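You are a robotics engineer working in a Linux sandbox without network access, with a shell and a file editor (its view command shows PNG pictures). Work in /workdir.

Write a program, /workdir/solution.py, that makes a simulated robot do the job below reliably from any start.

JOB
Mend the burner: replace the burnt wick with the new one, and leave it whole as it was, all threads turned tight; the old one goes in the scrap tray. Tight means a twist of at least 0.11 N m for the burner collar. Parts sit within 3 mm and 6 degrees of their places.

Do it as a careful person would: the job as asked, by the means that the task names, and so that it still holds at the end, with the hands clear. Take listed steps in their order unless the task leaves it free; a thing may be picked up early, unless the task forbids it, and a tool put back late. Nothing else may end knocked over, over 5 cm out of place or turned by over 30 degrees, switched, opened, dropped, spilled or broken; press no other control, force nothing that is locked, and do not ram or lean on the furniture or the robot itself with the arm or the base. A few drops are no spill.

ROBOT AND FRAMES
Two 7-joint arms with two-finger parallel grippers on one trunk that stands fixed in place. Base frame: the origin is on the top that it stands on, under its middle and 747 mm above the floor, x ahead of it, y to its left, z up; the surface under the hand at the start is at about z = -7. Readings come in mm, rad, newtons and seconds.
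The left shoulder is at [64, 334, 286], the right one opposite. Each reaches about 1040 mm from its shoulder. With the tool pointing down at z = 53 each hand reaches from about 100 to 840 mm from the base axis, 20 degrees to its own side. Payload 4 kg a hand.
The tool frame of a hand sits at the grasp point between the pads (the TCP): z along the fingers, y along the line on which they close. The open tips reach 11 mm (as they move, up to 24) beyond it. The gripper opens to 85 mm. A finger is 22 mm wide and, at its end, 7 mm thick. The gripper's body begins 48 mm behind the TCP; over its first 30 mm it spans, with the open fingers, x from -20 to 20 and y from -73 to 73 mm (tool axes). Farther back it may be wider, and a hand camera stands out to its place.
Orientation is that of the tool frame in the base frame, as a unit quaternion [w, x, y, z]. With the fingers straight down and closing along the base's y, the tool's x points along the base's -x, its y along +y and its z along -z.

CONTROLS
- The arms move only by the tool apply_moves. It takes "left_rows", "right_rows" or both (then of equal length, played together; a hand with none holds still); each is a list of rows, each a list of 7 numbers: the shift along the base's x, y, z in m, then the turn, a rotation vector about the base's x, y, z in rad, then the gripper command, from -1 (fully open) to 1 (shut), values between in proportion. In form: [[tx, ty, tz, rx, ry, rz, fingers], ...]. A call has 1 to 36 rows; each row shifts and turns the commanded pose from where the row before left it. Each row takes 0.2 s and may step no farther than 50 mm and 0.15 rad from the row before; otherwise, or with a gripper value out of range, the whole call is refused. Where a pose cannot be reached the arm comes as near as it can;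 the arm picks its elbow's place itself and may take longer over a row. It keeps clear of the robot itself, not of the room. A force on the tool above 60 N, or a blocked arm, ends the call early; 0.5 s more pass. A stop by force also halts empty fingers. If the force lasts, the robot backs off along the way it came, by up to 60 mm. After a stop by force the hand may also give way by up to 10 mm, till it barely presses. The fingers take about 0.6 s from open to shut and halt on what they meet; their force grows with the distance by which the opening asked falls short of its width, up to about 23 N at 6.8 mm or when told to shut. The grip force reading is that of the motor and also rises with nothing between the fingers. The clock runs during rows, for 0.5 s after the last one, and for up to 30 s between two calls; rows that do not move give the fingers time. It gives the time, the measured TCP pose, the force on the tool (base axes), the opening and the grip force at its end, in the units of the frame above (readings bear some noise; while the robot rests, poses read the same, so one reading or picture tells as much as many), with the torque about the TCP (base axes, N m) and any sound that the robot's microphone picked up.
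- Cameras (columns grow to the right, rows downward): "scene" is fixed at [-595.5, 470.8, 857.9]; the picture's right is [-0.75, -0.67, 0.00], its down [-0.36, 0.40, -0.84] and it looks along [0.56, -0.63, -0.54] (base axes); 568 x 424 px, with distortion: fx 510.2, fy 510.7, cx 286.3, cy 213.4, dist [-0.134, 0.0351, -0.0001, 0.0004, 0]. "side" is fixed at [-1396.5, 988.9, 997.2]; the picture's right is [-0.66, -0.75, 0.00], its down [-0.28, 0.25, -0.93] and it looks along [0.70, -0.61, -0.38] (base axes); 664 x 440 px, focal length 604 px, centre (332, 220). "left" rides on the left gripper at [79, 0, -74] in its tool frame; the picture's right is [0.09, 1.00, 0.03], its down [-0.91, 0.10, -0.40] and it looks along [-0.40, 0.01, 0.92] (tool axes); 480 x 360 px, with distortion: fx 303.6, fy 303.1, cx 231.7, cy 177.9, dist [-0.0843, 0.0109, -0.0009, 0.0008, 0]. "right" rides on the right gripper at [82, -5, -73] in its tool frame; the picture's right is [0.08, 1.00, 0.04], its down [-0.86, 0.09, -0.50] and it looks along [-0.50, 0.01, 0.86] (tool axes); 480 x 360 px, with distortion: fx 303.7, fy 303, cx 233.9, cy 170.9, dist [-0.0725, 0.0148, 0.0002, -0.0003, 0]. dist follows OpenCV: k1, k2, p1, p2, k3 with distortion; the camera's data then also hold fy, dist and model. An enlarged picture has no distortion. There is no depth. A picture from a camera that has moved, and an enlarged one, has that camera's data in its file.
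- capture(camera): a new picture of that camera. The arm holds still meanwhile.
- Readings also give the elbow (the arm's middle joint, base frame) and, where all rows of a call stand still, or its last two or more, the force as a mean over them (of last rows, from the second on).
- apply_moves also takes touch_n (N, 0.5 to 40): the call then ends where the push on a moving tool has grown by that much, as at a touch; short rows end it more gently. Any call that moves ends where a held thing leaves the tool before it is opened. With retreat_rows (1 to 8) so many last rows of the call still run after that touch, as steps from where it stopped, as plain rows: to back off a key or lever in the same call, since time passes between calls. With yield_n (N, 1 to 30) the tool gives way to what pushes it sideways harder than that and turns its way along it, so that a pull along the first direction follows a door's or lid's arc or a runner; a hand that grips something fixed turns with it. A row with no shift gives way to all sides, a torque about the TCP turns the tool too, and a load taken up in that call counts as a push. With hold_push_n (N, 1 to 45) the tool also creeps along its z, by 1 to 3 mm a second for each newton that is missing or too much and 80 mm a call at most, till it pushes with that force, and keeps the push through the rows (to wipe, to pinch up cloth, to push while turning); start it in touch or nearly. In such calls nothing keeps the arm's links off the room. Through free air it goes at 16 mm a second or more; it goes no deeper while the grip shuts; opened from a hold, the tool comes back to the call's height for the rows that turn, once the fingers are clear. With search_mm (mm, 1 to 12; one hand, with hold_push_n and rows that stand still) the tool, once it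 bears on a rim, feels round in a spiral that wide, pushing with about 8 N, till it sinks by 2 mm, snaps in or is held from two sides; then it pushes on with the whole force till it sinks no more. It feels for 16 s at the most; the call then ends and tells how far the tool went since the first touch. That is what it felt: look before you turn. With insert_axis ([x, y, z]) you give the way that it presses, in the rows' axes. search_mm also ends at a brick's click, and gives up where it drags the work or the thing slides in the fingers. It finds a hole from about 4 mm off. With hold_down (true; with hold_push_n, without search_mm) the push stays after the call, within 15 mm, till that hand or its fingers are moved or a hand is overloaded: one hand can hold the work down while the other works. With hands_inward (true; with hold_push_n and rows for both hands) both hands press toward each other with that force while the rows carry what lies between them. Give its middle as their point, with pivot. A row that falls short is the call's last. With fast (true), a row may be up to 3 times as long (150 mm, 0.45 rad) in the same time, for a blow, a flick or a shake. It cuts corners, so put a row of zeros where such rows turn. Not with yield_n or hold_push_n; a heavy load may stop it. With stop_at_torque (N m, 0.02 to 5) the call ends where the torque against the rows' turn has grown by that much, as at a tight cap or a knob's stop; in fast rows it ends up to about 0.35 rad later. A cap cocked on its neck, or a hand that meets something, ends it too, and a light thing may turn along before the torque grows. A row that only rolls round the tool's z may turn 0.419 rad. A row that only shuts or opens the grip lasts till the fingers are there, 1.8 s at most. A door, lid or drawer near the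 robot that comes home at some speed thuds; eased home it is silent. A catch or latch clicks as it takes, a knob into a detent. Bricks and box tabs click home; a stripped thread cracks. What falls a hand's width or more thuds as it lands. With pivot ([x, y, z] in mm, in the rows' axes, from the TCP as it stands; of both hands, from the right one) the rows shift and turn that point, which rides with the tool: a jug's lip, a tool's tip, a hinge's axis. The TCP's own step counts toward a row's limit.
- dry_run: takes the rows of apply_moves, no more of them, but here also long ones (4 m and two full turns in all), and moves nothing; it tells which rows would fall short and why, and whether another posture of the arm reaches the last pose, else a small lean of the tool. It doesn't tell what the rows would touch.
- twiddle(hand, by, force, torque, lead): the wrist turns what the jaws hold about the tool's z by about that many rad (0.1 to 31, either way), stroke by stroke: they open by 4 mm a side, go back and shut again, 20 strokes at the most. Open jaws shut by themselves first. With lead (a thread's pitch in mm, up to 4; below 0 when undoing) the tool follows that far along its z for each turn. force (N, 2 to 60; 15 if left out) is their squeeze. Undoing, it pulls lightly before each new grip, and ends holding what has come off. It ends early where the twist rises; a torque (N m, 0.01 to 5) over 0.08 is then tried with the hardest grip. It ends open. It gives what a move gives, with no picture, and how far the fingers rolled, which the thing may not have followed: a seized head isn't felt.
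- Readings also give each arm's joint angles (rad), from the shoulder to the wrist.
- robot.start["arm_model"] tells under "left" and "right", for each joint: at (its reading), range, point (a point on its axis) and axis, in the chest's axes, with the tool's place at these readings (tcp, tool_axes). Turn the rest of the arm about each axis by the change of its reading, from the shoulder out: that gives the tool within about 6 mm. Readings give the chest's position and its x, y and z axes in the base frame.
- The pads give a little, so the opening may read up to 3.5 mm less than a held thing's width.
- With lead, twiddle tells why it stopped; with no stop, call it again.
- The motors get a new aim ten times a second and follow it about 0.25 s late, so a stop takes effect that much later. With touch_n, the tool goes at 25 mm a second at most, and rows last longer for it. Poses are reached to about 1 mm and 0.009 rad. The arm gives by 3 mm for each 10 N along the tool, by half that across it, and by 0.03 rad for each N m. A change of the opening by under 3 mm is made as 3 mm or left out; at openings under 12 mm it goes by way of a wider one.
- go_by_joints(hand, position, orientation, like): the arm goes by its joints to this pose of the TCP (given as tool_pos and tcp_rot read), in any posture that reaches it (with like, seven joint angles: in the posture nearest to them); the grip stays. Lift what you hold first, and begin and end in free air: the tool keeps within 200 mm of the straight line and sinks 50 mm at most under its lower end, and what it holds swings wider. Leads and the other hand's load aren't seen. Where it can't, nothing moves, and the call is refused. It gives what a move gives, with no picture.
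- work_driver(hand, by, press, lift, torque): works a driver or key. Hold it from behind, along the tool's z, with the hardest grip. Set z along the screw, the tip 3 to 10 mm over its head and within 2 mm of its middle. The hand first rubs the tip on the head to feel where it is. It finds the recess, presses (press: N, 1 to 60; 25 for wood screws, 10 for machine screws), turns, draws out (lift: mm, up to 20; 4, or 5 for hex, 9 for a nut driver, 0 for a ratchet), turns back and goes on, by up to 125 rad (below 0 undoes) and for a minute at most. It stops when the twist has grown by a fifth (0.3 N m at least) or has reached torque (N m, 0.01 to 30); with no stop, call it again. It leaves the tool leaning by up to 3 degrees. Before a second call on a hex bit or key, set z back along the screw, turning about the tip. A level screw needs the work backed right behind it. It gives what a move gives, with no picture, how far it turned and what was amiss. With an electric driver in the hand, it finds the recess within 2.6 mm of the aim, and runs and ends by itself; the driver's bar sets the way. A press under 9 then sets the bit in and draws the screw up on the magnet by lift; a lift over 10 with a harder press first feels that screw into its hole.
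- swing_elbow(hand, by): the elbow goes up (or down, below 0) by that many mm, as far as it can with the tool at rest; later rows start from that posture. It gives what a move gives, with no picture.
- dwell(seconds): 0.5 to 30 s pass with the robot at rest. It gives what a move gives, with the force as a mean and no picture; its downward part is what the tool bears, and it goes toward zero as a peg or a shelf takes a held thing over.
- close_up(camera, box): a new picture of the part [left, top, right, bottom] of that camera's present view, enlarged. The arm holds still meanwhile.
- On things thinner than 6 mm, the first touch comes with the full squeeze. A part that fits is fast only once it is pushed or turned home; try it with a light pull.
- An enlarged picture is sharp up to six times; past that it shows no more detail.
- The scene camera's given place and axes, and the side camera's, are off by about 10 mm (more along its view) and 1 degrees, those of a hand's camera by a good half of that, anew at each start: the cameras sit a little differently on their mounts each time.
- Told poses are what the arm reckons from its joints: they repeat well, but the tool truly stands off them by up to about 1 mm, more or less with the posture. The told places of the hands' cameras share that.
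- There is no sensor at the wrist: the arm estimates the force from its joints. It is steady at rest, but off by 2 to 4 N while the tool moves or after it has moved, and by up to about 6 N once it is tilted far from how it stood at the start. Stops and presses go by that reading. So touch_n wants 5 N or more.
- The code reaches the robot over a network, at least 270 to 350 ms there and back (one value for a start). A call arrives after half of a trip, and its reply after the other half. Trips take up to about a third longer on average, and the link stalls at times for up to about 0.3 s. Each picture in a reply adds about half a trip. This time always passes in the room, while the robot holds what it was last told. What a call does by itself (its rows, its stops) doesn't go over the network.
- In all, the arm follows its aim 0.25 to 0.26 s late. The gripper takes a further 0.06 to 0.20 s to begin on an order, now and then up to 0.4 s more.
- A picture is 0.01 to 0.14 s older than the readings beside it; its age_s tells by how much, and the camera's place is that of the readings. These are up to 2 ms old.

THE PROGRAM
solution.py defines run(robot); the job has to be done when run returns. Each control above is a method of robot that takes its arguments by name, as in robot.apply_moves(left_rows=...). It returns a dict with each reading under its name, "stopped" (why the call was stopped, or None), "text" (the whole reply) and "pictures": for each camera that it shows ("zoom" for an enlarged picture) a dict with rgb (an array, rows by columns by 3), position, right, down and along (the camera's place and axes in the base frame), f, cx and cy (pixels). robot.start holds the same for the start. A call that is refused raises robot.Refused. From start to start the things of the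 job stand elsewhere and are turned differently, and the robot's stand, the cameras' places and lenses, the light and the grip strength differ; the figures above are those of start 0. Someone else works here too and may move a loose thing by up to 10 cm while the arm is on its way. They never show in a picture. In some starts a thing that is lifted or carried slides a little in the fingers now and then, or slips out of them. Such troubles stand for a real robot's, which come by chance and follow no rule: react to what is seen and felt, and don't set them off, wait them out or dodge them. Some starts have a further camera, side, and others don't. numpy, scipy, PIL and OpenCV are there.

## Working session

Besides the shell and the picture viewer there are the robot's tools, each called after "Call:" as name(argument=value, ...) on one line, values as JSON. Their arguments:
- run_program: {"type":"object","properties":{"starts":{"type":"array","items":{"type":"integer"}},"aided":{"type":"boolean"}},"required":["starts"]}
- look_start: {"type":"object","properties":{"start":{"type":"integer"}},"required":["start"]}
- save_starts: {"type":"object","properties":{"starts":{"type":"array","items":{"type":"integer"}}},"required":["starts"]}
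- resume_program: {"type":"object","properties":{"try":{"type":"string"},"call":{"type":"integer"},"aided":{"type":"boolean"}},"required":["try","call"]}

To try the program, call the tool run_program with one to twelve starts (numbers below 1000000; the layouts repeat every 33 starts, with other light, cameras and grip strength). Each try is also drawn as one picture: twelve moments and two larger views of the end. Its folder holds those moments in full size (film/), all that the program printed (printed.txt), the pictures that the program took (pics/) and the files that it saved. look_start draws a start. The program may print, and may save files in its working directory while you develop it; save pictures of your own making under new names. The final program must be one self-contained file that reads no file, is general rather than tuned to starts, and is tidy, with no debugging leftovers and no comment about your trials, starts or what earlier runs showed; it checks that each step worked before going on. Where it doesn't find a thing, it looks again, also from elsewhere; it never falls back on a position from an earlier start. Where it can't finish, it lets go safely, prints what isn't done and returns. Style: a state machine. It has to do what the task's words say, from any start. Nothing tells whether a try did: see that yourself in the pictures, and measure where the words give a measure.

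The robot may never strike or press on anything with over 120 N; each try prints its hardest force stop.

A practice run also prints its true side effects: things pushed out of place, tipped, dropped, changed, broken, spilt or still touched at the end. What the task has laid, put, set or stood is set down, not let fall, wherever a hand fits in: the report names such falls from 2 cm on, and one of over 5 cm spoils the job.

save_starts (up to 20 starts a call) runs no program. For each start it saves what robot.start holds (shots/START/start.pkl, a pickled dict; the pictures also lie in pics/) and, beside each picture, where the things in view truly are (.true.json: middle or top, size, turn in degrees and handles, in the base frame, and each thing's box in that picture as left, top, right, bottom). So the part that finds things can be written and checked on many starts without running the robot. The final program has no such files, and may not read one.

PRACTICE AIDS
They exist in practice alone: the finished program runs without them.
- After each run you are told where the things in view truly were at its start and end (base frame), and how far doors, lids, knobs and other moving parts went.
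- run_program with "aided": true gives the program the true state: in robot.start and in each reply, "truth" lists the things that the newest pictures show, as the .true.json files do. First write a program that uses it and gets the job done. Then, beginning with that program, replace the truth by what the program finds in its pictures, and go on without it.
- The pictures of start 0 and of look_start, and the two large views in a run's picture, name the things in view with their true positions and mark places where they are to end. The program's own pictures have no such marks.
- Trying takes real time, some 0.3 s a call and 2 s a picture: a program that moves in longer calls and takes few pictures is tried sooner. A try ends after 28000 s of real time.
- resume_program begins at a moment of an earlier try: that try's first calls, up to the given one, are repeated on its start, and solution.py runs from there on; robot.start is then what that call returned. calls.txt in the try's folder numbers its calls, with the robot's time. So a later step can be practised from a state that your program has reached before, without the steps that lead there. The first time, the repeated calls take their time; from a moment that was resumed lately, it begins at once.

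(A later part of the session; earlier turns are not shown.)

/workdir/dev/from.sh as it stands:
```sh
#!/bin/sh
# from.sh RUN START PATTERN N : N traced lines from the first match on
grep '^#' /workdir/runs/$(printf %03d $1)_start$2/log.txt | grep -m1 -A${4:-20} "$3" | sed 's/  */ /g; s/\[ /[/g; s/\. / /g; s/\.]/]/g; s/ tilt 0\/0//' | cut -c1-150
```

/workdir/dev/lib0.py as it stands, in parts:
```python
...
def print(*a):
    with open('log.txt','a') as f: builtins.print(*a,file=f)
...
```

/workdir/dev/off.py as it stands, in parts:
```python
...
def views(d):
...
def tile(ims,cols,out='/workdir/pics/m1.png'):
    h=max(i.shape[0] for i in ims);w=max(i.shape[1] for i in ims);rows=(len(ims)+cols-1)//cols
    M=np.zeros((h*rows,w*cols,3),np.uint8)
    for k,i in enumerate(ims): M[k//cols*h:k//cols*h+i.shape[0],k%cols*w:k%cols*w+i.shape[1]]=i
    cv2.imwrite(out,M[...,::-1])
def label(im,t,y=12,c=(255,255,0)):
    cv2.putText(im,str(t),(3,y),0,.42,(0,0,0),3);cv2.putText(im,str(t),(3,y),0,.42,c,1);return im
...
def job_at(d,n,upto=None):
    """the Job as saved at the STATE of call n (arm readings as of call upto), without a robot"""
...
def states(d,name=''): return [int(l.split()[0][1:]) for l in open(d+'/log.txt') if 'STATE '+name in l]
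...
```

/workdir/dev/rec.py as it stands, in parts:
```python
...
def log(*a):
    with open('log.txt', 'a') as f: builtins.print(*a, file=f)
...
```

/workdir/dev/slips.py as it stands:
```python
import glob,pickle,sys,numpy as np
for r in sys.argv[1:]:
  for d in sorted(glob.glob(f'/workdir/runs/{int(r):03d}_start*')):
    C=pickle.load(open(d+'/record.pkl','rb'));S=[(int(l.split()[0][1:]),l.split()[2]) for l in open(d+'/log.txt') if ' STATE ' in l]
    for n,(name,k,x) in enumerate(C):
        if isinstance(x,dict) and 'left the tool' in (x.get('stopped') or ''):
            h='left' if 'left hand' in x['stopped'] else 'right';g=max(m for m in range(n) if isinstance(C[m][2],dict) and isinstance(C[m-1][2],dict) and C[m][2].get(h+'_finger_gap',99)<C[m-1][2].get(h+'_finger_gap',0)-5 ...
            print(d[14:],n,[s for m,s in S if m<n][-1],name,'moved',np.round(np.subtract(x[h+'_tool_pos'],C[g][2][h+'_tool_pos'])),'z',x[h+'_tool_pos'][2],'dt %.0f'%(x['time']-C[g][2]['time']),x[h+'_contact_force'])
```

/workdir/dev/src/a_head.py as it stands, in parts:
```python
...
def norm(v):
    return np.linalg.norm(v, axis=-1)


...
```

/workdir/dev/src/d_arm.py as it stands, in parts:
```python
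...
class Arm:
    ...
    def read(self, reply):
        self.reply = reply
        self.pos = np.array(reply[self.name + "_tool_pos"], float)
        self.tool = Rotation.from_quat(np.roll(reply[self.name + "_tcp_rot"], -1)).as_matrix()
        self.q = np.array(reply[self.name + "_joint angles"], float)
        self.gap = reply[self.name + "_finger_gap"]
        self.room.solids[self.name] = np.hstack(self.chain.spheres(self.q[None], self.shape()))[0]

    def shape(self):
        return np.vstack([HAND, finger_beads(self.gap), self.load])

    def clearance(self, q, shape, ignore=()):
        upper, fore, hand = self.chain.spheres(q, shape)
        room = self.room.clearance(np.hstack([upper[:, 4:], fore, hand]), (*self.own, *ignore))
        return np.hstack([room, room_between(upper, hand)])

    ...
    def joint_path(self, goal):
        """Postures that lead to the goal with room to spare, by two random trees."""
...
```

```bash
cd /workdir && cat > dev/o_t2.py <<'E'
exec(open('/workdir/dev/off.py').read())
d='/workdir/runs/045_start22'
C=pickle.load(open(d+'/record.pkl','rb'))
for n in (113,119,139,151,157,190,223):
    name,k,r=C[n]
    print(n,name,[(t['name'][-6:],t.get('foot_top_z'),t['centre'][:2]) for t in r.get('truth',[]) if t['name'] in('burner jar','snuffer cap','burner collar','wind guard')])
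print([t for t in C[157][2]['truth'] if t['name']=='snuffer cap'])
for n in list(range(116,124))+list(range(154,161))+[188,189]:
    name,k,r=C[n]
    if 'left_contact_force' in r: print(n,name,r['left_tool_pos'],r['left_contact_force'],r['left_finger_gap'],[l for l in r['text'].split('\n') if 'sound' in l or 'heard' in l or 'click' in l])
E
python dev/o_t2.py; python - <<'E'
exec(open('/workdir/dev/off.py').read())
V={v.n:v for v in views('/workdir/runs/045_start22')}
tile([label(cv2.resize(V[n].rgb.copy(),(480,360)),n) for n in (119,139,157,190)],2)
E
```

```text
113 close_up [('er jar', [-6.0, 58.0], [112.0, -105.0]), (' guard', [43.0, 82.0], [112.0, -105.0]), ('er cap', [62.0, 103.0], [112.0, -105.0]), ('collar', [49.0, 62.0], [112.0, -105.0])]
119 close_up [('er jar', [-6.0, 58.0], [112.0, -105.0]), (' guard', [43.0, 82.0], [112.0, -105.0]), ('er cap', [70.0, 111.0], [112.0, -104.0]), ('collar', [49.0, 62.0], [112.0, -105.0])]
139 close_up [('er jar', [-6.0, 58.0], [112.0, -105.0]), (' guard', [43.0, 82.0], [112.0, -105.0]), ('er cap', [62.0, 103.0], [112.0, -104.0]), ('collar', [49.0, 62.0], [112.0, -105.0])]
151 close_up [('er jar', [-6.0, 58.0], [112.0, -105.0]), (' guard', [43.0, 82.0], [112.0, -105.0]), ('er cap', [62.0, 103.0], [112.0, -104.0]), ('collar', [49.0, 62.0], [112.0, -105.0])]
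157 close_up [('er jar', [0.0, 66.0], [113.0, -103.0]), (' guard', [49.0, 90.0], [112.0, -105.0]), ('er cap', [70.0, 111.0], [112.0, -105.0]), ('collar', [56.0, 70.0], [112.0, -104.0])]
190 close_up [('er jar', [1.0, 65.0], [112.0, -105.0]), (' guard', [50.0, 90.0], [112.0, -105.0]), ('er cap', [69.0, 111.0], [112.0, -104.0]), ('collar', [56.0, 70.0], [112.0, -104.0])]
223 close_up [('er jar', [2.0, 65.0], [112.0, -105.0]), (' guard', [50.0, 90.0], [112.0, -105.0]), ('er cap', [70.0, 111.0], [112.0, -105.0]), ('collar', [57.0, 70.0], [112.0, -105.0])]
[{'name': 'snuffer cap', 'centre': [112.0, -105.0, 90.0], 'size': [17.0, 17.0, 41.0], 'yaw': -45.0, 'tilt': 0, 'foot_top_z': [70.0, 111.0]}]
116 apply_moves [111.7, -103.4, 113.9] [-0.9, -1.1, -0.8] 32.4 []
117 apply_moves [111.6, -103.6, 114.3] [-1.1, -1.2, -0.7] 12.0 []
118 apply_moves [111.6, -103.1, 121.8] [-1.1, 0.3, -1.3] 12.0 []
120 apply_moves [111.1, -103.6, 142.8] [-0.5, -0.5, -0.6] 12.0 []
121 apply_moves [111.1, -103.5, 142.4] [-0.5, -0.4, -0.3] 17.6 []
122 dwell [111.1, -103.5, 142.4] [-0.5, -0.5, -0.3] 17.6 []
123 apply_moves [111.1, -103.5, 142.4] [-0.4, -0.4, -0.3] 0.0 []
154 apply_moves [112.3, -103.2, 113.8] [1.4, -0.4, 1.5] 32.4 []
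155 apply_moves [111.9, -103.5, 114.1] [1.5, -0.6, 0.5] 12.0 []
156 apply_moves [112.1, -103.4, 121.5] [0.4, -1.0, -1.7] 12.0 []
158 apply_moves [112.0, -103.4, 114.4] [0.9, -0.6, -1.5] 12.0 []
159 apply_moves [112.0, -103.6, 114.6] [0.8, -0.5, 0.4] 31.6 []
160 apply_moves [112.1, -103.6, 118.3] [0.0, -0.7, -0.7] 31.6 []
188 apply_moves [110.5, -102.9, 114.3] [0.8, -0.9, -0.1] 11.5 []
189 apply_moves [110.5, -103.4, 121.8] [0.4, -1.1, -1.3] 11.5 []
```

View /workdir/pics/m1.png

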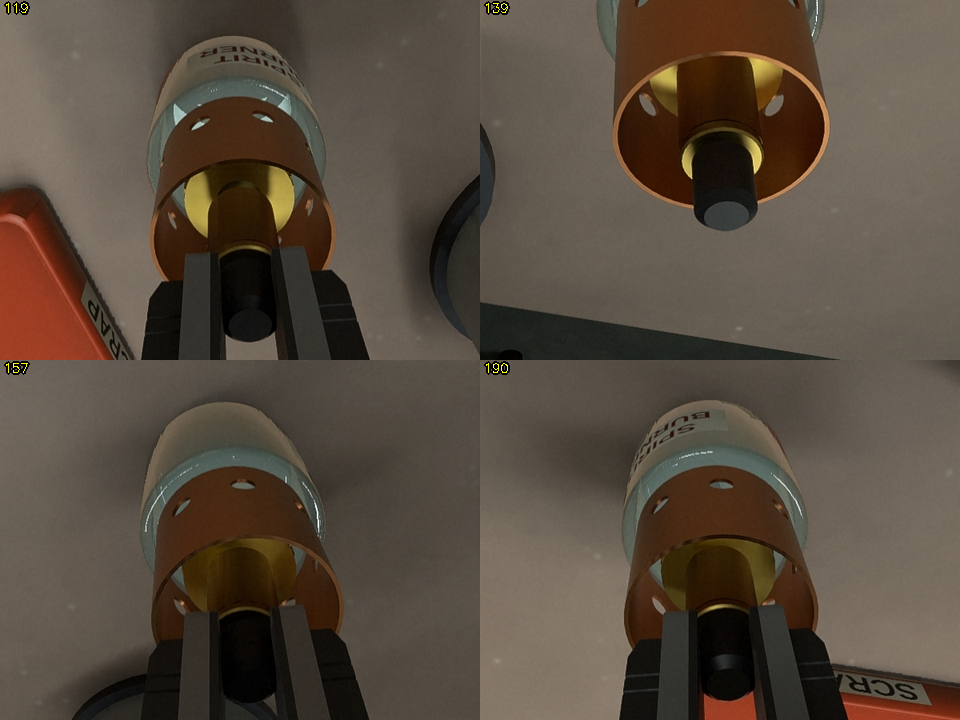

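```bash
cd /workdir && cat > dev/x1.py <<'E'
import numpy as np
def run(robot):
    def mv(rows,g=1,**k):
        r=robot.apply_moves(left_rows=[[x/1000,y/1000,z/1000,a,b,c,g] for x,y,z,a,b,c in rows],**k)
        if r['stopped']: print(' stop',r['stopped'][:60])
        return r
    def T(tag):
        r=robot.capture(camera='left');t={x['name']:x for x in r['truth']}
        print(tag,[(n[-3:],t[n]['foot_top_z'][0],t[n]['yaw'],t[n]['tilt']) for n in('burner jar','snuffer cap') if n in t]);return t
    def test(tag):
        mv([[0,0,2,0,0,0]]*3);t=T(tag)
        free=t['burner jar']['foot_top_z'][0]<-3
        if not free: mv([[0,0,-2,0,0,0]]*3)
        return free
    if test('plain'): return
    mv([[0,0,2,0,0,0]]*3);robot.dwell(seconds=10);T('hang 10 s');mv([[0,0,-2,0,0,0]]*3)
    mv([[0,0,0,0,0,.2]]*3)
    if test('twist'): return
    z=mv([[0]*6])['left_tool_pos'][2]
    mv([[0]*6]*3+[[0,0,0,0,0,-.2]]*5,hold_push_n=8);r=mv([[0]*6]*4,hold_push_n=1);print(z,r['left_tool_pos'])
    if test('push twist'): return
    mv([[0,0,.5,0,0,.2*s] for s in(1,1,-1,-1)*3]);t=T('twist+rise')
    if t['burner jar']['foot_top_z'][0]<-3: return
    mv([[0,0,0,0,0,.4*s] for s in(1,-1)*3],fast=True);t=T('shake roll')
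    if t['burner jar']['foot_top_z'][0]<-3: return
    mv([[0,0,-2,0,0,0]]*3)
    mv([[0,0,15,0,0,0]],fast=True);t=T('jerk')
E
cp dev/x1.py solution.py
```

```text
(no output)
```

Call:
resume_program(try="045_start22", call=155, aided=true)

```text
start 22: the program ran to its end; ended at 324 s after 10 calls; force stops 0; side effects: lamp snuffer is still touched; picture: runs/046_start22/film.png
truly, at the start (base frame, mm): burner jar middle [112.0, -105.0, 26.0], turned -35.0 degrees; new wick middle [209.0, -264.0, 2.0], turned 83.0 degrees; wind guard middle [112.0, -105.0, 63.0], turned -35.0 degrees; snuffer cap middle [112.0, -105.0, 83.0], turned -35.0 degrees; scrap tray top [253.0, -23.0, -2.0], turned -91.0 degrees; leaflet middle [477.0, -155.0, 123.0], turned -85.0 degrees; scrap tray middle [253.0, -23.0, 6.0], turned -91.0 degrees; mould carton middle [613.0, 127.0, 32.0], turned -139.0 degrees; rubber pad middle [394.0, 161.0, 10.0], turned -97.0 degrees; wooden block middle [394.0, 161.0, 0.0], turned -97.0 degrees; wick stand middle [109.0, -487.0, 13.0], turned -50.0 degrees
truly, at the end (base frame, mm): burner jar middle [112.0, -104.0, 26.0], turned -34.0 degrees; wind guard middle [112.0, -104.0, 63.0], turned -35.0 degrees; snuffer cap middle [112.0, -105.0, 89.0], turned -10.0 degrees; burner collar middle [112.0, -104.0, 56.0], turned -34.0 degrees; burnt wick middle [112.0, -104.0, 44.0], turned -34.0 degrees; scrap tray top [253.0, -23.0, -2.0], turned -91.0 degrees; scrap tray middle [253.0, -23.0, 6.0], turned -91.0 degrees; leaflet middle [477.0, -155.0, 123.0], turned -85.0 degrees; wick stand middle [109.0, -487.0, 13.0], turned -50.0 degrees; rubber pad middle [394.0, 161.0, 10.0], turned -97.0 degrees
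plain [('jar', -2.0, -37.0, 3), ('cap', 68.0, -44.0, 0)]
hang 10 s [('jar', -6.0, -36.0, 0), ('cap', 69.0, -44.0, 0)]
twist [('jar', -6.0, -34.0, 0), ('cap', 69.0, -10.0, 0)]
```

```bash
cd /workdir && cat > dev/x1.py <<'E'
import numpy as np
def run(robot):
    def mv(rows,g=1,**k):
        r=robot.apply_moves(left_rows=[[x/1000,y/1000,z/1000,a,b,c,g] for x,y,z,a,b,c in rows],**k)
        if r['stopped']: print(' stop',r['stopped'][:60])
        return r
    def T(tag):
        r=robot.capture(camera='left');t={x['name']:x for x in r['truth']}
        print(tag,[(n[-3:],t[n]['foot_top_z'][0],t[n]['yaw'],t[n]['tilt']) for n in('burner jar','snuffer cap') if n in t]);return t['burner jar']['foot_top_z'][0]
    z0=T('start')
    mv([[0,0,1.75,0,0,0]]*4)
    if T('plain')<z0+1: return
    for k in range(3):
        robot.dwell(seconds=5)
        if T('hang')<z0+1: return
    mv([[0,0,0,0,0,.2*s] for s in(1,-1,-1,1)*3])
    if T('wiggle roll')<z0+1: return
    mv([[0,0,0,0,0,.4*s] for s in(1,-1)*4],fast=True)
    if T('shake roll')<z0+1: return
    mv([[0,0,-2,0,0,0]]*4);mv([[0,0,.7,0,0,.2*s] for s in(1,-1,-1,1)*3])
    if T('twist+rise')<z0+1: return
    mv([[0,0,-2,0,0,0]]*4);mv([[0]*6]*3+[[0,0,0,0,0,-.2]]*5,hold_push_n=8);mv([[0]*6]*4,hold_push_n=1);mv([[0,0,2,0,0,0]]*4)
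    if T('push twist')<z0+1: return
E
cp dev/x1.py solution.py
```

```text
(no output)
```

Call:
resume_program(try="045_start22", call=188, aided=true)

```text
start 22: the program ran to its end; ended at 389 s after 7 calls; force stops 0; side effects: lamp snuffer is still touched; picture: runs/047_start22/film.png
truly, at the start (base frame, mm): burner jar middle [112.0, -105.0, 26.0], turned -35.0 degrees; new wick middle [209.0, -264.0, 2.0], turned 83.0 degrees; wind guard middle [112.0, -105.0, 63.0], turned -35.0 degrees; snuffer cap middle [112.0, -105.0, 83.0], turned -35.0 degrees; scrap tray top [253.0, -23.0, -2.0], turned -91.0 degrees; leaflet middle [477.0, -155.0, 123.0], turned -85.0 degrees; scrap tray middle [253.0, -23.0, 6.0], turned -91.0 degrees; mould carton middle [613.0, 127.0, 32.0], turned -139.0 degrees; rubber pad middle [394.0, 161.0, 10.0], turned -97.0 degrees; wooden block middle [394.0, 161.0, 0.0], turned -97.0 degrees; wick stand middle [109.0, -487.0, 13.0], turned -50.0 degrees
truly, at the end (base frame, mm): burner jar middle [113.0, -104.0, 26.0], turned -36.0 degrees; new wick middle [209.0, -264.0, 2.0], turned 83.0 degrees; wind guard middle [113.0, -104.0, 63.0], turned -40.0 degrees; snuffer cap middle [112.0, -104.0, 91.0], turned -44.0 degrees; burner collar middle [113.0, -104.0, 56.0], turned -36.0 degrees; burnt wick middle [113.0, -104.0, 44.0], turned -36.0 degrees; scrap tray top [253.0, -23.0, -2.0], turned -91.0 degrees; scrap tray middle [253.0, -23.0, 6.0], turned -91.0 degrees; leaflet middle [477.0, -155.0, 123.0], turned -85.0 degrees; wick stand middle [109.0, -487.0, 13.0], turned -50.0 degrees; rubber pad middle [394.0, 161.0, 10.0], turned -97.0 degrees
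start [('jar', -6.0, -37.0, 0), ('cap', 62.0, -44.0, 0)]
plain [('jar', 2.0, -37.0, 0), ('cap', 70.0, -44.0, 0)]
hang [('jar', 1.0, -37.0, 0), ('cap', 70.0, -44.0, 0)]
hang [('jar', -6.0, -36.0, 0), ('cap', 70.0, -44.0, 1)]
```

Call:
resume_program(try="045_start15", call=288, aided=true)

```text
start 15: the program ran to its end; ended at 597 s after 5 calls; force stops 0; side effects: lamp snuffer is still touched; picture: runs/048_start15/film.png
truly, at the start (base frame, mm): burner jar middle [91.0, -219.0, 25.0], turned -124.0 degrees; new wick middle [157.0, -275.0, 1.0], turned 60.0 degrees; wind guard middle [91.0, -219.0, 63.0], turned -124.0 degrees; snuffer cap middle [91.0, -219.0, 84.0], turned -124.0 degrees; burner collar middle [91.0, -219.0, 56.0], turned -124.0 degrees; scrap tray top [229.0, -83.0, -4.0], turned -112.0 degrees; leaflet middle [432.0, -215.0, 129.0], turned -88.0 degrees; rubber pad middle [409.0, 90.0, 7.0], turned -93.0 degrees; thumb nut middle [422.0, 176.0, 16.0], turned -104.0 degrees; mould carton middle [644.0, 125.0, 29.0], turned -109.0 degrees; thumb nut middle [434.0, 223.0, 16.0], turned -104.0 degrees; scrap tray middle [229.0, -83.0, 5.0], turned -112.0 degrees
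truly, at the end (base frame, mm): burner jar middle [102.0, -181.0, 25.0], turned -121.0 degrees; new wick middle [196.0, -237.0, 1.0], turned 90.0 degrees; wind guard middle [102.0, -181.0, 63.0], turned -122.0 degrees; snuffer cap middle [101.0, -181.0, 92.0], turned -128.0 degrees; burner collar middle [102.0, -181.0, 56.0], turned -121.0 degrees; burnt wick middle [102.0, -181.0, 44.0], turned -121.0 degrees; scrap tray top [229.0, -83.0, -4.0], turned -112.0 degrees; scrap tray middle [229.0, -83.0, 5.0], turned -112.0 degrees; wick stand middle [32.0, -473.0, 12.0], turned -87.0 degrees; leaflet middle [432.0, -215.0, 129.0], turned -88.0 degrees; rubber pad middle [409.0, 90.0, 7.0], turned -93.0 degrees
start [('jar', -8.0, -122.0, 0), ('cap', 63.0, -130.0, 0)]
plain [('jar', 0.0, -122.0, 0), ('cap', 71.0, -130.0, 0)]
hang [('jar', -8.0, -121.0, 0), ('cap', 71.0, -128.0, 2)]
```

```bash
cd /workdir && python - <<'E'
s=open('dev/x1.py').read()
s=s[:s.index("    for k in range(3):")]+'''    for k in range(3):
        mv([[0,0,-2,0,0,0]]*3)
        mv([[0,0,.2,0,0,.2*s] for s in(1,1,-1,-1,-1,-1,1,1)*2]);T('twisted');mv([[0,0,1.4,0,0,0]]*2)
        if T('up')<z0+1: return
'''
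open('solution.py','w').write(s)
E
```

```text
(no output)
```

Call:
resume_program(try="045_start22", call=188, aided=true)

```text
start 22: the program ran to its end; ended at 392 s after 13 calls; force stops 0; side effects: lamp snuffer is still touched; picture: runs/049_start22/film.png
truly, at the start (base frame, mm): burner jar middle [112.0, -105.0, 26.0], turned -35.0 degrees; new wick middle [209.0, -264.0, 2.0], turned 83.0 degrees; wind guard middle [112.0, -105.0, 63.0], turned -35.0 degrees; snuffer cap middle [112.0, -105.0, 83.0], turned -35.0 degrees; scrap tray top [253.0, -23.0, -2.0], turned -91.0 degrees; leaflet middle [477.0, -155.0, 123.0], turned -85.0 degrees; scrap tray middle [253.0, -23.0, 6.0], turned -91.0 degrees; mould carton middle [613.0, 127.0, 32.0], turned -139.0 degrees; rubber pad middle [394.0, 161.0, 10.0], turned -97.0 degrees; wooden block middle [394.0, 161.0, 0.0], turned -97.0 degrees; wick stand middle [109.0, -487.0, 13.0], turned -50.0 degrees
truly, at the end (base frame, mm): burner jar middle [112.0, -104.0, 26.0], turned -32.0 degrees; new wick middle [209.0, -264.0, 2.0], turned 83.0 degrees; wind guard middle [112.0, -104.0, 63.0], turned -32.0 degrees; snuffer cap middle [112.0, -104.0, 90.0], turned -44.0 degrees; burner collar middle [112.0, -104.0, 56.0], turned -32.0 degrees; burnt wick middle [112.0, -104.0, 44.0], turned -32.0 degrees; scrap tray top [253.0, -23.0, -2.0], turned -91.0 degrees; scrap tray middle [253.0, -23.0, 6.0], turned -91.0 degrees; leaflet middle [477.0, -155.0, 123.0], turned -85.0 degrees; wick stand middle [109.0, -487.0, 13.0], turned -50.0 degrees; rubber pad middle [394.0, 161.0, 10.0], turned -97.0 degrees
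start [('jar', -6.0, -37.0, 0), ('cap', 62.0, -44.0, 0)]
plain [('jar', 2.0, -37.0, 0), ('cap', 70.0, -44.0, 0)]
twisted [('jar', -1.0, -37.0, 0), ('cap', 67.0, -44.0, 0)]
up [('jar', 2.0, -37.0, 0), ('cap', 70.0, -44.0, 0)]
twisted [('jar', -6.0, -32.0, 0), ('cap', 67.0, -44.0, 1)]
up [('jar', -6.0, -32.0, 0), ('cap', 70.0, -44.0, 1)]
```

Call:
resume_program(try="045_start15", call=288, aided=true)

```text
start 15: the program ran to its end; ended at 598 s after 8 calls; force stops 0; side effects: lamp snuffer is still touched; picture: runs/050_start15/film.png
truly, at the start (base frame, mm): burner jar middle [91.0, -219.0, 25.0], turned -124.0 degrees; new wick middle [157.0, -275.0, 1.0], turned 60.0 degrees; wind guard middle [91.0, -219.0, 63.0], turned -124.0 degrees; snuffer cap middle [91.0, -219.0, 84.0], turned -124.0 degrees; burner collar middle [91.0, -219.0, 56.0], turned -124.0 degrees; scrap tray top [229.0, -83.0, -4.0], turned -112.0 degrees; leaflet middle [432.0, -215.0, 129.0], turned -88.0 degrees; rubber pad middle [409.0, 90.0, 7.0], turned -93.0 degrees; thumb nut middle [422.0, 176.0, 16.0], turned -104.0 degrees; mould carton middle [644.0, 125.0, 29.0], turned -109.0 degrees; thumb nut middle [434.0, 223.0, 16.0], turned -104.0 degrees; scrap tray middle [229.0, -83.0, 5.0], turned -112.0 degrees
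truly, at the end (base frame, mm): burner jar middle [101.0, -181.0, 25.0], turned -103.0 degrees; new wick middle [196.0, -237.0, 1.0], turned 90.0 degrees; wind guard middle [101.0, -181.0, 63.0], turned -104.0 degrees; snuffer cap middle [100.0, -181.0, 92.0], turned -129.0 degrees; burner collar middle [101.0, -181.0, 56.0], turned -103.0 degrees; burnt wick middle [101.0, -181.0, 44.0], turned -103.0 degrees; scrap tray top [229.0, -83.0, -4.0], turned -112.0 degrees; scrap tray middle [229.0, -83.0, 5.0], turned -112.0 degrees; wick stand middle [32.0, -473.0, 12.0], turned -87.0 degrees; leaflet middle [432.0, -215.0, 129.0], turned -88.0 degrees; rubber pad middle [409.0, 90.0, 7.0], turned -93.0 degrees
start [('jar', -8.0, -122.0, 0), ('cap', 63.0, -130.0, 0)]
plain [('jar', 0.0, -122.0, 0), ('cap', 71.0, -130.0, 0)]
twisted [('jar', -8.0, -103.0, 0), ('cap', 68.0, -129.0, 0)]
up [('jar', -8.0, -103.0, 0), ('cap', 71.0, -129.0, 0)]
```

```bash
cd /workdir && grep -h DROP runs/045_start0/log.txt; dev/from.sh 45 0 "STATE put_guard" 24; echo; grep -h DROP runs/045_start8/log.txt;  dev/from.sh 45 8 "STATE take_cap" 14; echo; grep -h DROP runs/045_start14/log.txt; dev/from.sh 45 14 "STATE put_cap" 14
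```

```text
#223  DROP new wick [ -55.9 -355.8   51.9]
#340  DROP cap [-39.4  33.4 135.9]
#391  DROP guard [172.9  76.2 206.3]
#745 STATE put_guard_on left t 1644.3 cpu 183
#757 see guard 1 [144 -112 21] 0.71 err [-0.6 0.5 -2 ] tilt 90/90 d100
#763 see guard 1 [143 -111 21] 0.56 err [-2.1 1.1 -2 ] tilt 90/90 d101
#763 ends guard True
#774 see guard 1 [144 -112 21] 0.54 err [-1.3 0.1 -2 ] tilt 90/90 d102
#777 see guard 1 [143 -112 21] 0.55 err [-2 -0.1 -2 ] tilt 90/90 d103
#777 ends guard True
#777 SETBACK put_guard_on neither arm can get at the guard
#795 see jar 3 [45 -190 42] 0.53 err [-0.3 -0.7 0 ] d104
#807 see guard 1 [143 -112 21] 0.46 err [-2.3 0.2 -2 ] tilt 90/90 d105
#810 see guard 1 [143 -113 21] 0.57 err [-1.8 -0.5 -2 ] tilt 90/90 d106
#810 ends guard False
#818 arms [(np.float64(2.6), 'left')]
#818 STATE put_guard_on right t 1785.3 cpu 200
#831 see guard 1 [143 -111 21] 0.56 err [-2.3 1.1 -2 ] tilt 90/90 d107
#833 see guard 1 [143 -111 21] 0.52 err [-2.2 0.9 -2 ] tilt 90/90 d108
#833 ends guard True
#844 see guard 1 [145 -112 21] 0.53 err [-0.5 0.2 -2 ] tilt 90/90 d109
#847 see guard 1 [143 -113 21] 0.57 err [-1.8 -0.6 -2 ] tilt 90/90 d110
#847 ends guard True
#847 SETBACK put_guard_on neither arm can get at the guard
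#863 see jar 3 [45 -190 42] 0.55 err [0 -0.6 0 ] d111
#871 see guard 1 [144 -112 21] 0.54 err [-0.8 -0.1 -2 ] tilt 90/90 d112
#876 see guard 1 [143 -112 21] 0.58 err [-2 0.2 -2 ] tilt 90/90 d113
#876 ends guard False

#159  DROP cap [ 20.2   2.9 131.9]
#1050  DROP collar [ 27.8  -8.7 319.8]
#147 STATE take_cap_off left t 281.7 cpu 58
#150 see jar 5 [66 -106 54] 0.72 err [-0.7 -0.1 0.4] d21
#154 grip cap -0.2
#156 lifted? 0.69 0.41
#158 held cap 0.79 [-0 0.2 0.2] -0.0 err [-0.6 -0.3 0.3] d22
#159 DROP cap [20.2 2.9 131.9]
#162 SETBACK take_cap_off dev drop
#171 see jar 4 [66 -106 43] 0.46 err [-0.7 -0.4 0.4] d23
#177 on cap 0.24 [-3.9 -8.6 3.7] 14.1 err [-5.6 5 5 ] tilt 146/14 d24
#185 see cap 1 [-35 8 4] 0.19 err [-102.6 127.9 -84.5] tilt 146/90 d25
#186 see cap 1 [-41 -22 17] 0.24 err [-108.7 98.3 -71.5] tilt 146/0 d26
#187 see cap 1 [43 8 4] 0.23 err [-25.4 127.8 -84.5] tilt 146/90 d27
#188 see cap 1 [-67 8 4] 0.19 err [-135.3 128.2 -84.5] tilt 146/90 d28
#189 see cap 1 [87 -103 17] 0.00 err [19 16.9 -71.5] tilt 146/0 d29
#197 see cap 1 [-35 -26 17] 0.25 err [-103.3 93.8 -71.5] tilt 146/0 d30

#158  DROP new wick [ 74.8 -44.5 329.3]
#243  DROP cap [ 173.1 -127.3  253.1]
#298  DROP guard [ 81.9 -31.4 149. ]
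#756 STATE put_cap_on left t 1603.5 cpu 181
#768 see cap 1 [440 -130 16] 0.36 err [30.4 201 751.9] tilt 90/0 d124
#769 see cap 1 [256 -279 4] 0.30 err [-154.2 51.6 739.8] tilt 90/90 d125
#770 see cap 1 [417 50 4] 0.29 err [6.8 380.6 739.8] tilt 90/90 d126
#771 see cap 1 [250 121 7] 0.13 err [-159.7 452.3 743.3] tilt 90/90 d127
#772 see cap 1 [440 -126 16] 0.40 err [29.7 204.7 751.9] tilt 90/0 d128
#784 see cap 1 [440 -132 16] 0.42 err [30 199.5 751.9] tilt 90/0 d129
#784 SETBACK put_cap_on neither arm can get at the cap
#794 see jar 4 [153 -207 40] 0.54 err [0.2 -0 -0 ] d130
#803 see cap 1 [438 -130 16] 0.35 err [28.1 200.6 751.9] tilt 90/0 d131
#804 see cap 1 [257 -279 4] 0.23 err [-153.1 52 739.8] tilt 90/90 d132
#805 see cap 1 [299 15 4] 0.18 err [-111 346.2 739.8] tilt 90/90 d133
#806 see cap 1 [306 51 7] 0.16 err [-104.3 382.2 743.3] tilt 90/90 d134
#807 see cap 1 [438 -130 16] 0.37 err [28.2 200.8 751.9] tilt 90/0 d135
#815 see cap 1 [274 -321 4] 0.15 err [-135.9 10.2 739.8] tilt 90/90 d136
```

```bash
cd /workdir; cat > dev/o_carry.py <<'E'
import sys,glob,pickle,numpy as np,collections,re
R=collections.defaultdict(list)
for run in sys.argv[1:]:
  for d in sorted(glob.glob(f'/workdir/runs/{run}_*')):
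    C=pickle.load(open(d+'/record.pkl','rb'))
    L=[l.split() for l in open(d+'/log.txt') if l.startswith('#')]
    for a,b in zip(L,L[1:]):
        if a[1]=='held' and b[1]=='held':
            i,j=int(a[0][1:]),int(b[0][1:]);H=[c for c in C[i:j] if c[0]=='go_by_joints' and isinstance(c[2],dict)]
            if not H: continue
            h=H[0][1]['hand'];p0=next(c[2] for c in C[i::-1] if isinstance(c[2],dict) and h+'_tool_pos' in c[2])
            P=np.array([p0[h+'_tool_pos']]+[c[2][h+'_tool_pos'] for c in H]);Q=np.array([p0[h+'_joint angles']]+[c[2][h+'_joint angles'] for c in H])
            R[a[2] if a[3]!='wick' else 'wick'].append((P[:,2].max()-max(P[0,2],P[-1,2]),np.linalg.norm(np.diff(P,axis=0),axis=1).sum(),np.linalg.norm(P[-1]-P[0]),len(H),np.linalg.norm(Q[-1]-Q[0]),H[-1][2]['time']-p0['time']))
np.set_printoptions(precision=1,suppress=True,linewidth=200)
for k,v in R.items():
    v=np.array(v);print(k,len(v),'(extra height, path, straight, hops, dq, secs)')
    for p in(50,75,90,97): print('  ',p,np.percentile(v,p,axis=0))
E
python dev/o_carry.py 037 038 043 044; python dev/slips.py 033 034 035 037 038 042 043 044 2>&1 | cut -c1-110
```

```text
cap 69 (extra height, path, straight, hops, dq, secs)
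   50 [  0.  101.  100.4   1.    0.4   3.6]
   75 [  0.  130.6 101.5   1.    0.4   4.4]
   90 [ 93.9 507.5 130.8   2.    0.8   6.8]
   97 [198.5 622.5 148.5   2.    0.8   8.3]
guard 83 (extra height, path, straight, hops, dq, secs)
   50 [  0.  166.1 113.9   1.    0.6   4.7]
   75 [ 23.3 332.1 174.6   2.    1.1   8.2]
   90 [111.  618.1 222.9   4.    2.5  11.6]
   97 [268.4 957.7 304.8   4.    2.9  13.2]
collar 98 (extra height, path, straight, hops, dq, secs)
   50 [ 65.5 376.6 161.5   2.    0.7   6.8]
   75 [150.2 532.1 189.6   2.    1.5   8.7]
   90 [205.7 704.2 258.2   3.    2.5  11.1]
   97 [282.6 833.6 318.    4.    2.8  12.4]
wick 96 (extra height, path, straight, hops, dq, secs)
   50 [ 79.5 452.4 185.7   3.    2.2  10.3]
   75 [139.  613.6 252.7   4.    2.5  11.9]
   90 [261.9 867.7 293.6   4.    3.2  12.8]
   97 [ 350.2 1054.1  337.     5.     3.4   13.7]
033_start11 183 take_guard_off apply_moves moved [-88. 159. -18.] z 68.1 dt 18 [-0.4, 1.1, -0.7]
033_start17 396 put_new_wick_in apply_moves moved [-0.  0. 55.] z 78.2 dt 4 [-0.2, 1.7, -0.8]
033_start5 491 put_cap_on apply_moves moved [ 0.  0. 20.] z 74.2 dt 2 [-0.3, -2.9, -2.1]
034_start11 522 tighten_collar apply_moves moved [-2. -4. -7.] z 88.8 dt 12 [1.1, 2.8, 2.7]
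034_start15 404 put_new_wick_in go_by_joints moved [ 73.  23. 110.] z 129.4 dt 14 [-0.3, 0.2, -0.3]
035_start13 335 put_new_wick_in apply_moves moved [ 0. -0. 47.] z 73.4 dt 3 [-1.4, 0.5, -2.9]
035_start27 323 put_collar_on apply_moves moved [-0. -0. 62.] z 85.5 dt 4 [-0.1, -0.2, -1.6]
037_start51 173 take_guard_off apply_moves moved [90. 13. 56.] z 143.2 dt 11 [-0.8, -1.0, 0.8]
037_start52 529 put_collar_on apply_moves moved [ 0. -1. 30.] z 46.9 dt 2 [-2.6, 1.2, -0.7]
037_start65 155 lay_new_wick_ready go_by_joints moved [-15.  62.  81.] z 102.6 dt 11 [0.5, -0.2, 0.0]
037_start65 216 lay_new_wick_ready go_by_joints moved [103. -57.  83.] z 105.1 dt 8 [1.0, 1.6, 0.5]
037_start65 272 lay_new_wick_ready go_by_joints moved [ 42. -97.  81.] z 102.8 dt 8 [-0.6, 0.6, 0.9]
038_start52 300 put_new_wick_in go_by_joints moved [ 112. -177.  151.] z 168.6 dt 11 [-3.2, 0.4, 1.8]
038_start64 640 put_guard_on apply_moves moved [-0. -0. 52.] z 89.7 dt 3 [0.8, -1.4, -2.7]
038_start78 385 scrap_old_wick apply_moves moved [ 0. -0. 30.] z 56.5 dt 2 [0.2, -3.8, -0.9]
042_start102 262 take_collar_off apply_moves moved [-1.  0. 47.] z 131.4 dt 5 [-0.7, -1.3, 0.2]
042_start102 557 put_guard_on apply_moves moved [  0.  -0. 117.] z 152.8 dt 7 [-0.7, -1.4, -0.4]
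044_start102 188 take_guard_off apply_moves moved [-0.  0. 32.] z 124.5 dt 4 [1.2, -1.6, -0.5]
044_start64 711 put_collar_on apply_moves moved [-0.  0. 81.] z 102.5 dt 5 [2.2, 0.3, -1.2]
044_start67 683 put_cap_on apply_moves moved [  0.  -0. 113.] z 159.3 dt 7 [0.5, -0.6, -0.4]
044_start67 851 put_cap_on apply_moves moved [ -0.  -1. 111.] z 129.7 dt 6 [-1.1, -1.2, 0.1]
```

```bash
cd /workdir && grep '^#' runs/045_start8/log.txt | grep -v "see cap" | sed 's/  */ /g; s/\[ /[/g; s/\. / /g' | cut -c1-140 | sed -n '/SETBACK take_cap_off the cap is nowhere/,$p' | grep -v stroke | head -50; tail -n +1045 runs/045_start8/calls.txt | head -22 | cut -c1-150
```

```text
#465 SETBACK take_cap_off the cap is nowhere to be seen
#476 see jar 4 [63 -99 43.] 0.40 err [-4.2 6.8 0.5] tilt 0/0 d121
#485 on cap 0.25 [8.2 6.8 4.3] 24.8 err [2.9 27.7 5.6] tilt 146/25 d122
#760 arms [(np.float64(6.2), 'left')]
#764 see jar 4 [66 -107 43.] 0.47 err [-0.5 -1 0.4] tilt 0/0 d205
#768 grip jar 1.8
#772 down ('jar', 'old wick', 'collar', 'guard') [0.3 -0.8 0.1] [0 -0.1 -4.4]
#776 see jar 4 [15 -139 43.] 0.51 err [0.8 -1.1 0.4] tilt 0/0 d206
#776 STATE take_cap_off left t 1243.8 cpu 320
#776 STATE take_guard_off left t 1243.8 cpu 320
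#781 see jar 4 [15 -138 43.] 0.49 err [0.6 -0.2 0.4] tilt 0/0 d207
#785 grip guard 1.5
#787 lifted? 0.56 0.30
#788 SETBACK take_guard_off stopped in row 12 (left hand): the held thing left the tool; the commanded pose is now the
#800 see jar 3 [14 -138 43.] 0.47 err [0.1 0.3 0.4] tilt 0/0 d208
#809 on guard 0.76 [0.2 -0.8 0.8] 0.9 err [-0.6 -0.4 0.5] tilt 1/1 d209
#816 arms [(np.float64(4.6), 'left')]
#816 STATE take_guard_off left t 1307.6 cpu 327
#819 see jar 4 [15 -138 43.] 0.40 err [0.6 0 0.4] tilt 0/0 d210
#823 grip guard 0.6
#825 lifted? 0.52 0.31
#827 held guard 0.65 [-0.2 -0.4 -0.4] 0.5 err [-0.3 -0.2 0.6] tilt 1/1 d211
#830 held guard 0.70 [-0 0.1 0.2] 0.1 err [-0.5 -0.2 -0.2] tilt 1/0 d212
#833 down ('guard',) [-0.2 -0 0 ] [-1.1 0 -1.1]
#837 see guard 1 [124 -112 16.] 0.88 err [-0.3 0 0.3] tilt 0/0 d213
#837 STATE see_how_jar_stands left t 1352.8 cpu 330
#844 see jar 3 [14 -137 43.] 0.53 err [-0.9 -0.1 0.4] tilt 0/0 d214
#844 label -0.00 99 err -40.0
#846 see jar 3 [14 -137 43.] 0.52 err [-0.8 0.3 0.4] tilt 0/0 d215
#846 label 0.00 55 err -84.0
#848 see jar 3 [15 -137 43.] 0.55 err [-0.4 -0.2 0.4] tilt 0/0 d216
#848 label 0.37 140 err 1.0
#854 see jar 3 [14 -137 43.] 0.54 err [-0.5 0 0.4] tilt 0/0 d217
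#854 label 0.15 136 err -3.0
#856 see jar 3 [15 -137 43.] 0.53 err [-0.3 -0.2 0.4] tilt 0/0 d218
#856 label 0.97 138 err -1.0
#856 STATE unscrew_collar left t 1402.4 cpu 333
#860 see jar 3 [14 -137 43.] 0.52 err [-0.8 0.3 0.4] tilt 0/0 d219
#871 see jar 3 [14 -137 43.] 0.51 err [0.1 -0.3 0.4] tilt 0/0 d220
#881 see jar 3 [14 -138 43.] 0.48 err [0 -0.2 0.4] tilt 0/0 d221
#891 see jar 3 [14 -139 43.] 0.45 err [0.1 0 0.4] tilt 0/0 d222
#901 see jar 3 [14 -139 43.] 0.44 err [0.2 0.1 0.4] tilt 0/0 d223
#911 see jar 3 [14 -139 43.] 0.44 err [0.1 -0.3 0.4] tilt 0/0 d224
#921 see jar 3 [14 -140 43.] 0.42 err [-0.6 0.1 0.4] tilt 0/0 d225
#931 see jar 3 [14 -140 43.] 0.41 err [-0.7 0.8 0.4] tilt 0/0 d226
#941 see jar 3 [14 -141 43.] 0.42 err [-0.5 0.1 0.4] tilt 0/0 d227
#951 see jar 3 [14 -142 43.] 0.41 err [-0.7 -0.6 0.4] tilt 0/0 d228
#961 see jar 3 [14 -142 43.] 0.43 err [-0.1 0.3 0.4] tilt 0/0 d229
#971 see jar 3 [14 -142 43.] 0.42 err [-0.5 -0.4 0.4] tilt 0/0 d230
#981 see jar 3 [14 -143 43.] 0.41 err [-0.3 0.3 0.4] tilt 0/0 d231
1045 1744.0 s close_up
1046 1747.2 s apply_moves
1047 1747.6 s close_up
1048 1751.4 s go_by_joints
1049 1752.6 s apply_moves
1050 1754.0 s dwell
1051 1755.3 s apply_moves
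1052 1756.9 s apply_moves
1053 1761.0 s go_by_joints
1054 1764.0 s go_by_joints
1055 1765.1 s apply_moves
1056 1765.4 s capture
1057 1766.8 s apply_moves
1058 1767.2 s capture
1059 1768.5 s apply_moves
1060 1768.8 s capture
1061 1771.1 s close_up
1062 1778.4 s go_by_joints
1063 1779.4 s apply_moves
1064 1779.7 s capture
1065 1781.1 s apply_moves
1066 1781.5 s capture
```

View /workdir/runs/045_start8/film.png

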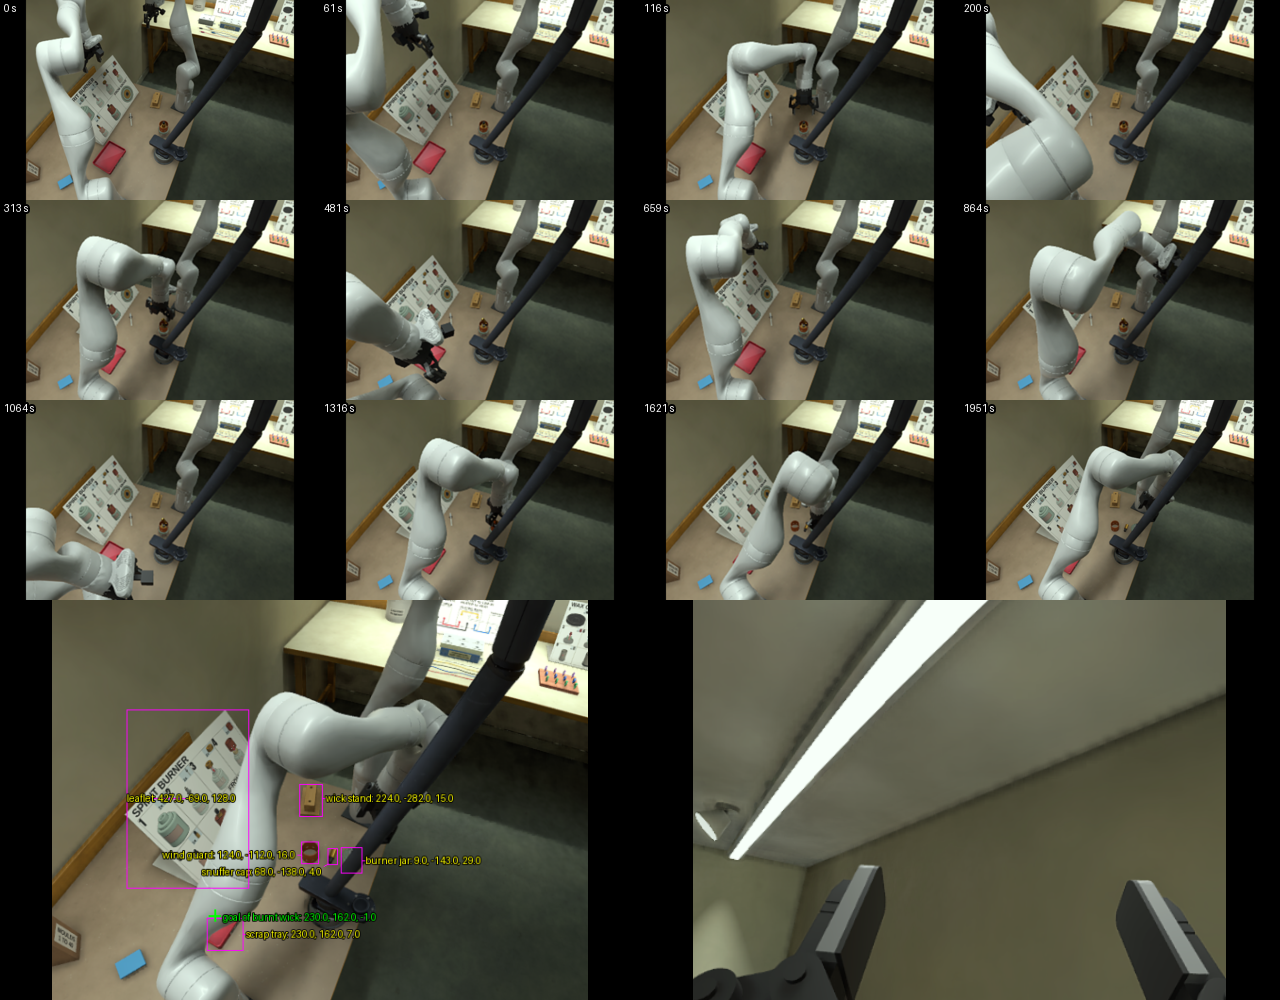

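```bash
cd /workdir && dev/from.sh 45 8 "STATE take_collar" 30; cat > dev/o_t3.py <<'E'
exec(open('/workdir/dev/off.py').read())
d='/workdir/runs/045_start8'
n=states(d)[-1]
C=pickle.load(open(d+'/record.pkl','rb'))
for k in range(1043,1075):
    if C[k][0]=='go_by_joints': print(k,C[k][1]['hand'],np.array(C[k][1]['position']).round(),np.array(C[k][1]['like']).round(2))
job=job_at(d,n,1063);a=job.arm
c=a.clearance(a.q[None],a.shape())[0];print(a.name,a.q,c.round())
for k in range(3):
    t=time.time()
    try: print(len(a.joint_path(a.PARKED)),time.time()-t)
    except OutOfReach as e: print(e,time.time()-t)
E
python dev/o_t3.py
```

```text
#1039 STATE take_collar_off left t 1731.9 cpu 339
#1041 see jar 3 [14 -147 43] 0.42 err [0.1 0.4 0.4] d237
#1045 grip collar 0.3
#1047 lifted? 0.60 0.36
#1049 held collar 0.89 [-0.6 -0.3 -3.6] -0.0 err [-0.3 -0.2 -0.1] d238
#1050 DROP collar [27.8 -8.7 319.8]
#1053 SETBACK take_collar_off dev drop
#1063 see jar 2 [8 -143 43] 0.49 err [-0.6 -0 0.4] d239
#1063 SETBACK take_collar_off there is no free way for the left arm
#1071 see jar 2 [9 -143 43] 0.45 err [-0.4 -0.4 0.4] d240
#1071 SETBACK take_collar_off there is no free way for the left arm
#1080 see jar 2 [9 -143 43] 0.50 err [-0.4 -0.2 0.4] d241
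#1080 SETBACK take_collar_off there is no free way for the left arm
#1088 see jar 2 [9 -143 43] 0.61 err [0.3 0.3 0.4] d242
#1096 SETBACK take_collar_off there is no free way for the left arm
#1111 see jar 2 [9 -143 43] 0.47 err [-0.1 -0.4 0.4] d243
#1116 SETBACK take_collar_off there is no free way for the left arm
#1130 see jar 2 [9 -143 43] 0.46 err [-0.4 -0.3 0.4] d244
#1135 SETBACK take_collar_off there is no free way for the left arm
1050 left [  44. -153.  333.] [ 1.64  0.29  0.2   1.46 -0.23  1.24 -0.77]
1055 left [ 133. -117.  482.] [ 1.2  -0.04  0.29  1.69 -0.85  1.2   0.07]
1056 left [ 75. -96. 305.] [ 1.39  0.16 -0.04  1.72 -0.16  1.07  0.73]
1064 left [ 70. -92. 305.] [ 1.4   0.15 -0.04  1.74 -0.16  1.07  0.72]
1072 left [191. -74. 306.] [ 1.08  0.29  0.31  1.71 -0.69  1.34  1.24]
1073 left [126. -93. 218.] [ 1.1   0.35 -0.    1.84 -0.54  0.99  1.83]
left [ 1.43  0.09 -0.07  1.8  -0.15  1.05  0.67] [ 45.  45.  45.  45.  45.  45.  45.  45.  45.  45.  45.  45.  45.  45.  45.  45.  45.  45.  45.  45.  45.  45.  45.  45.  45.  45.  45.  45.  45.  45.  45.  45.  37.  45.  45.  45.  45.  45.  45.  45. 275. 279. 254.
 245. 239. 223. 222.]
2 0.006105184555053711
2 0.005655527114868164
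2 0.005351066589355469
```

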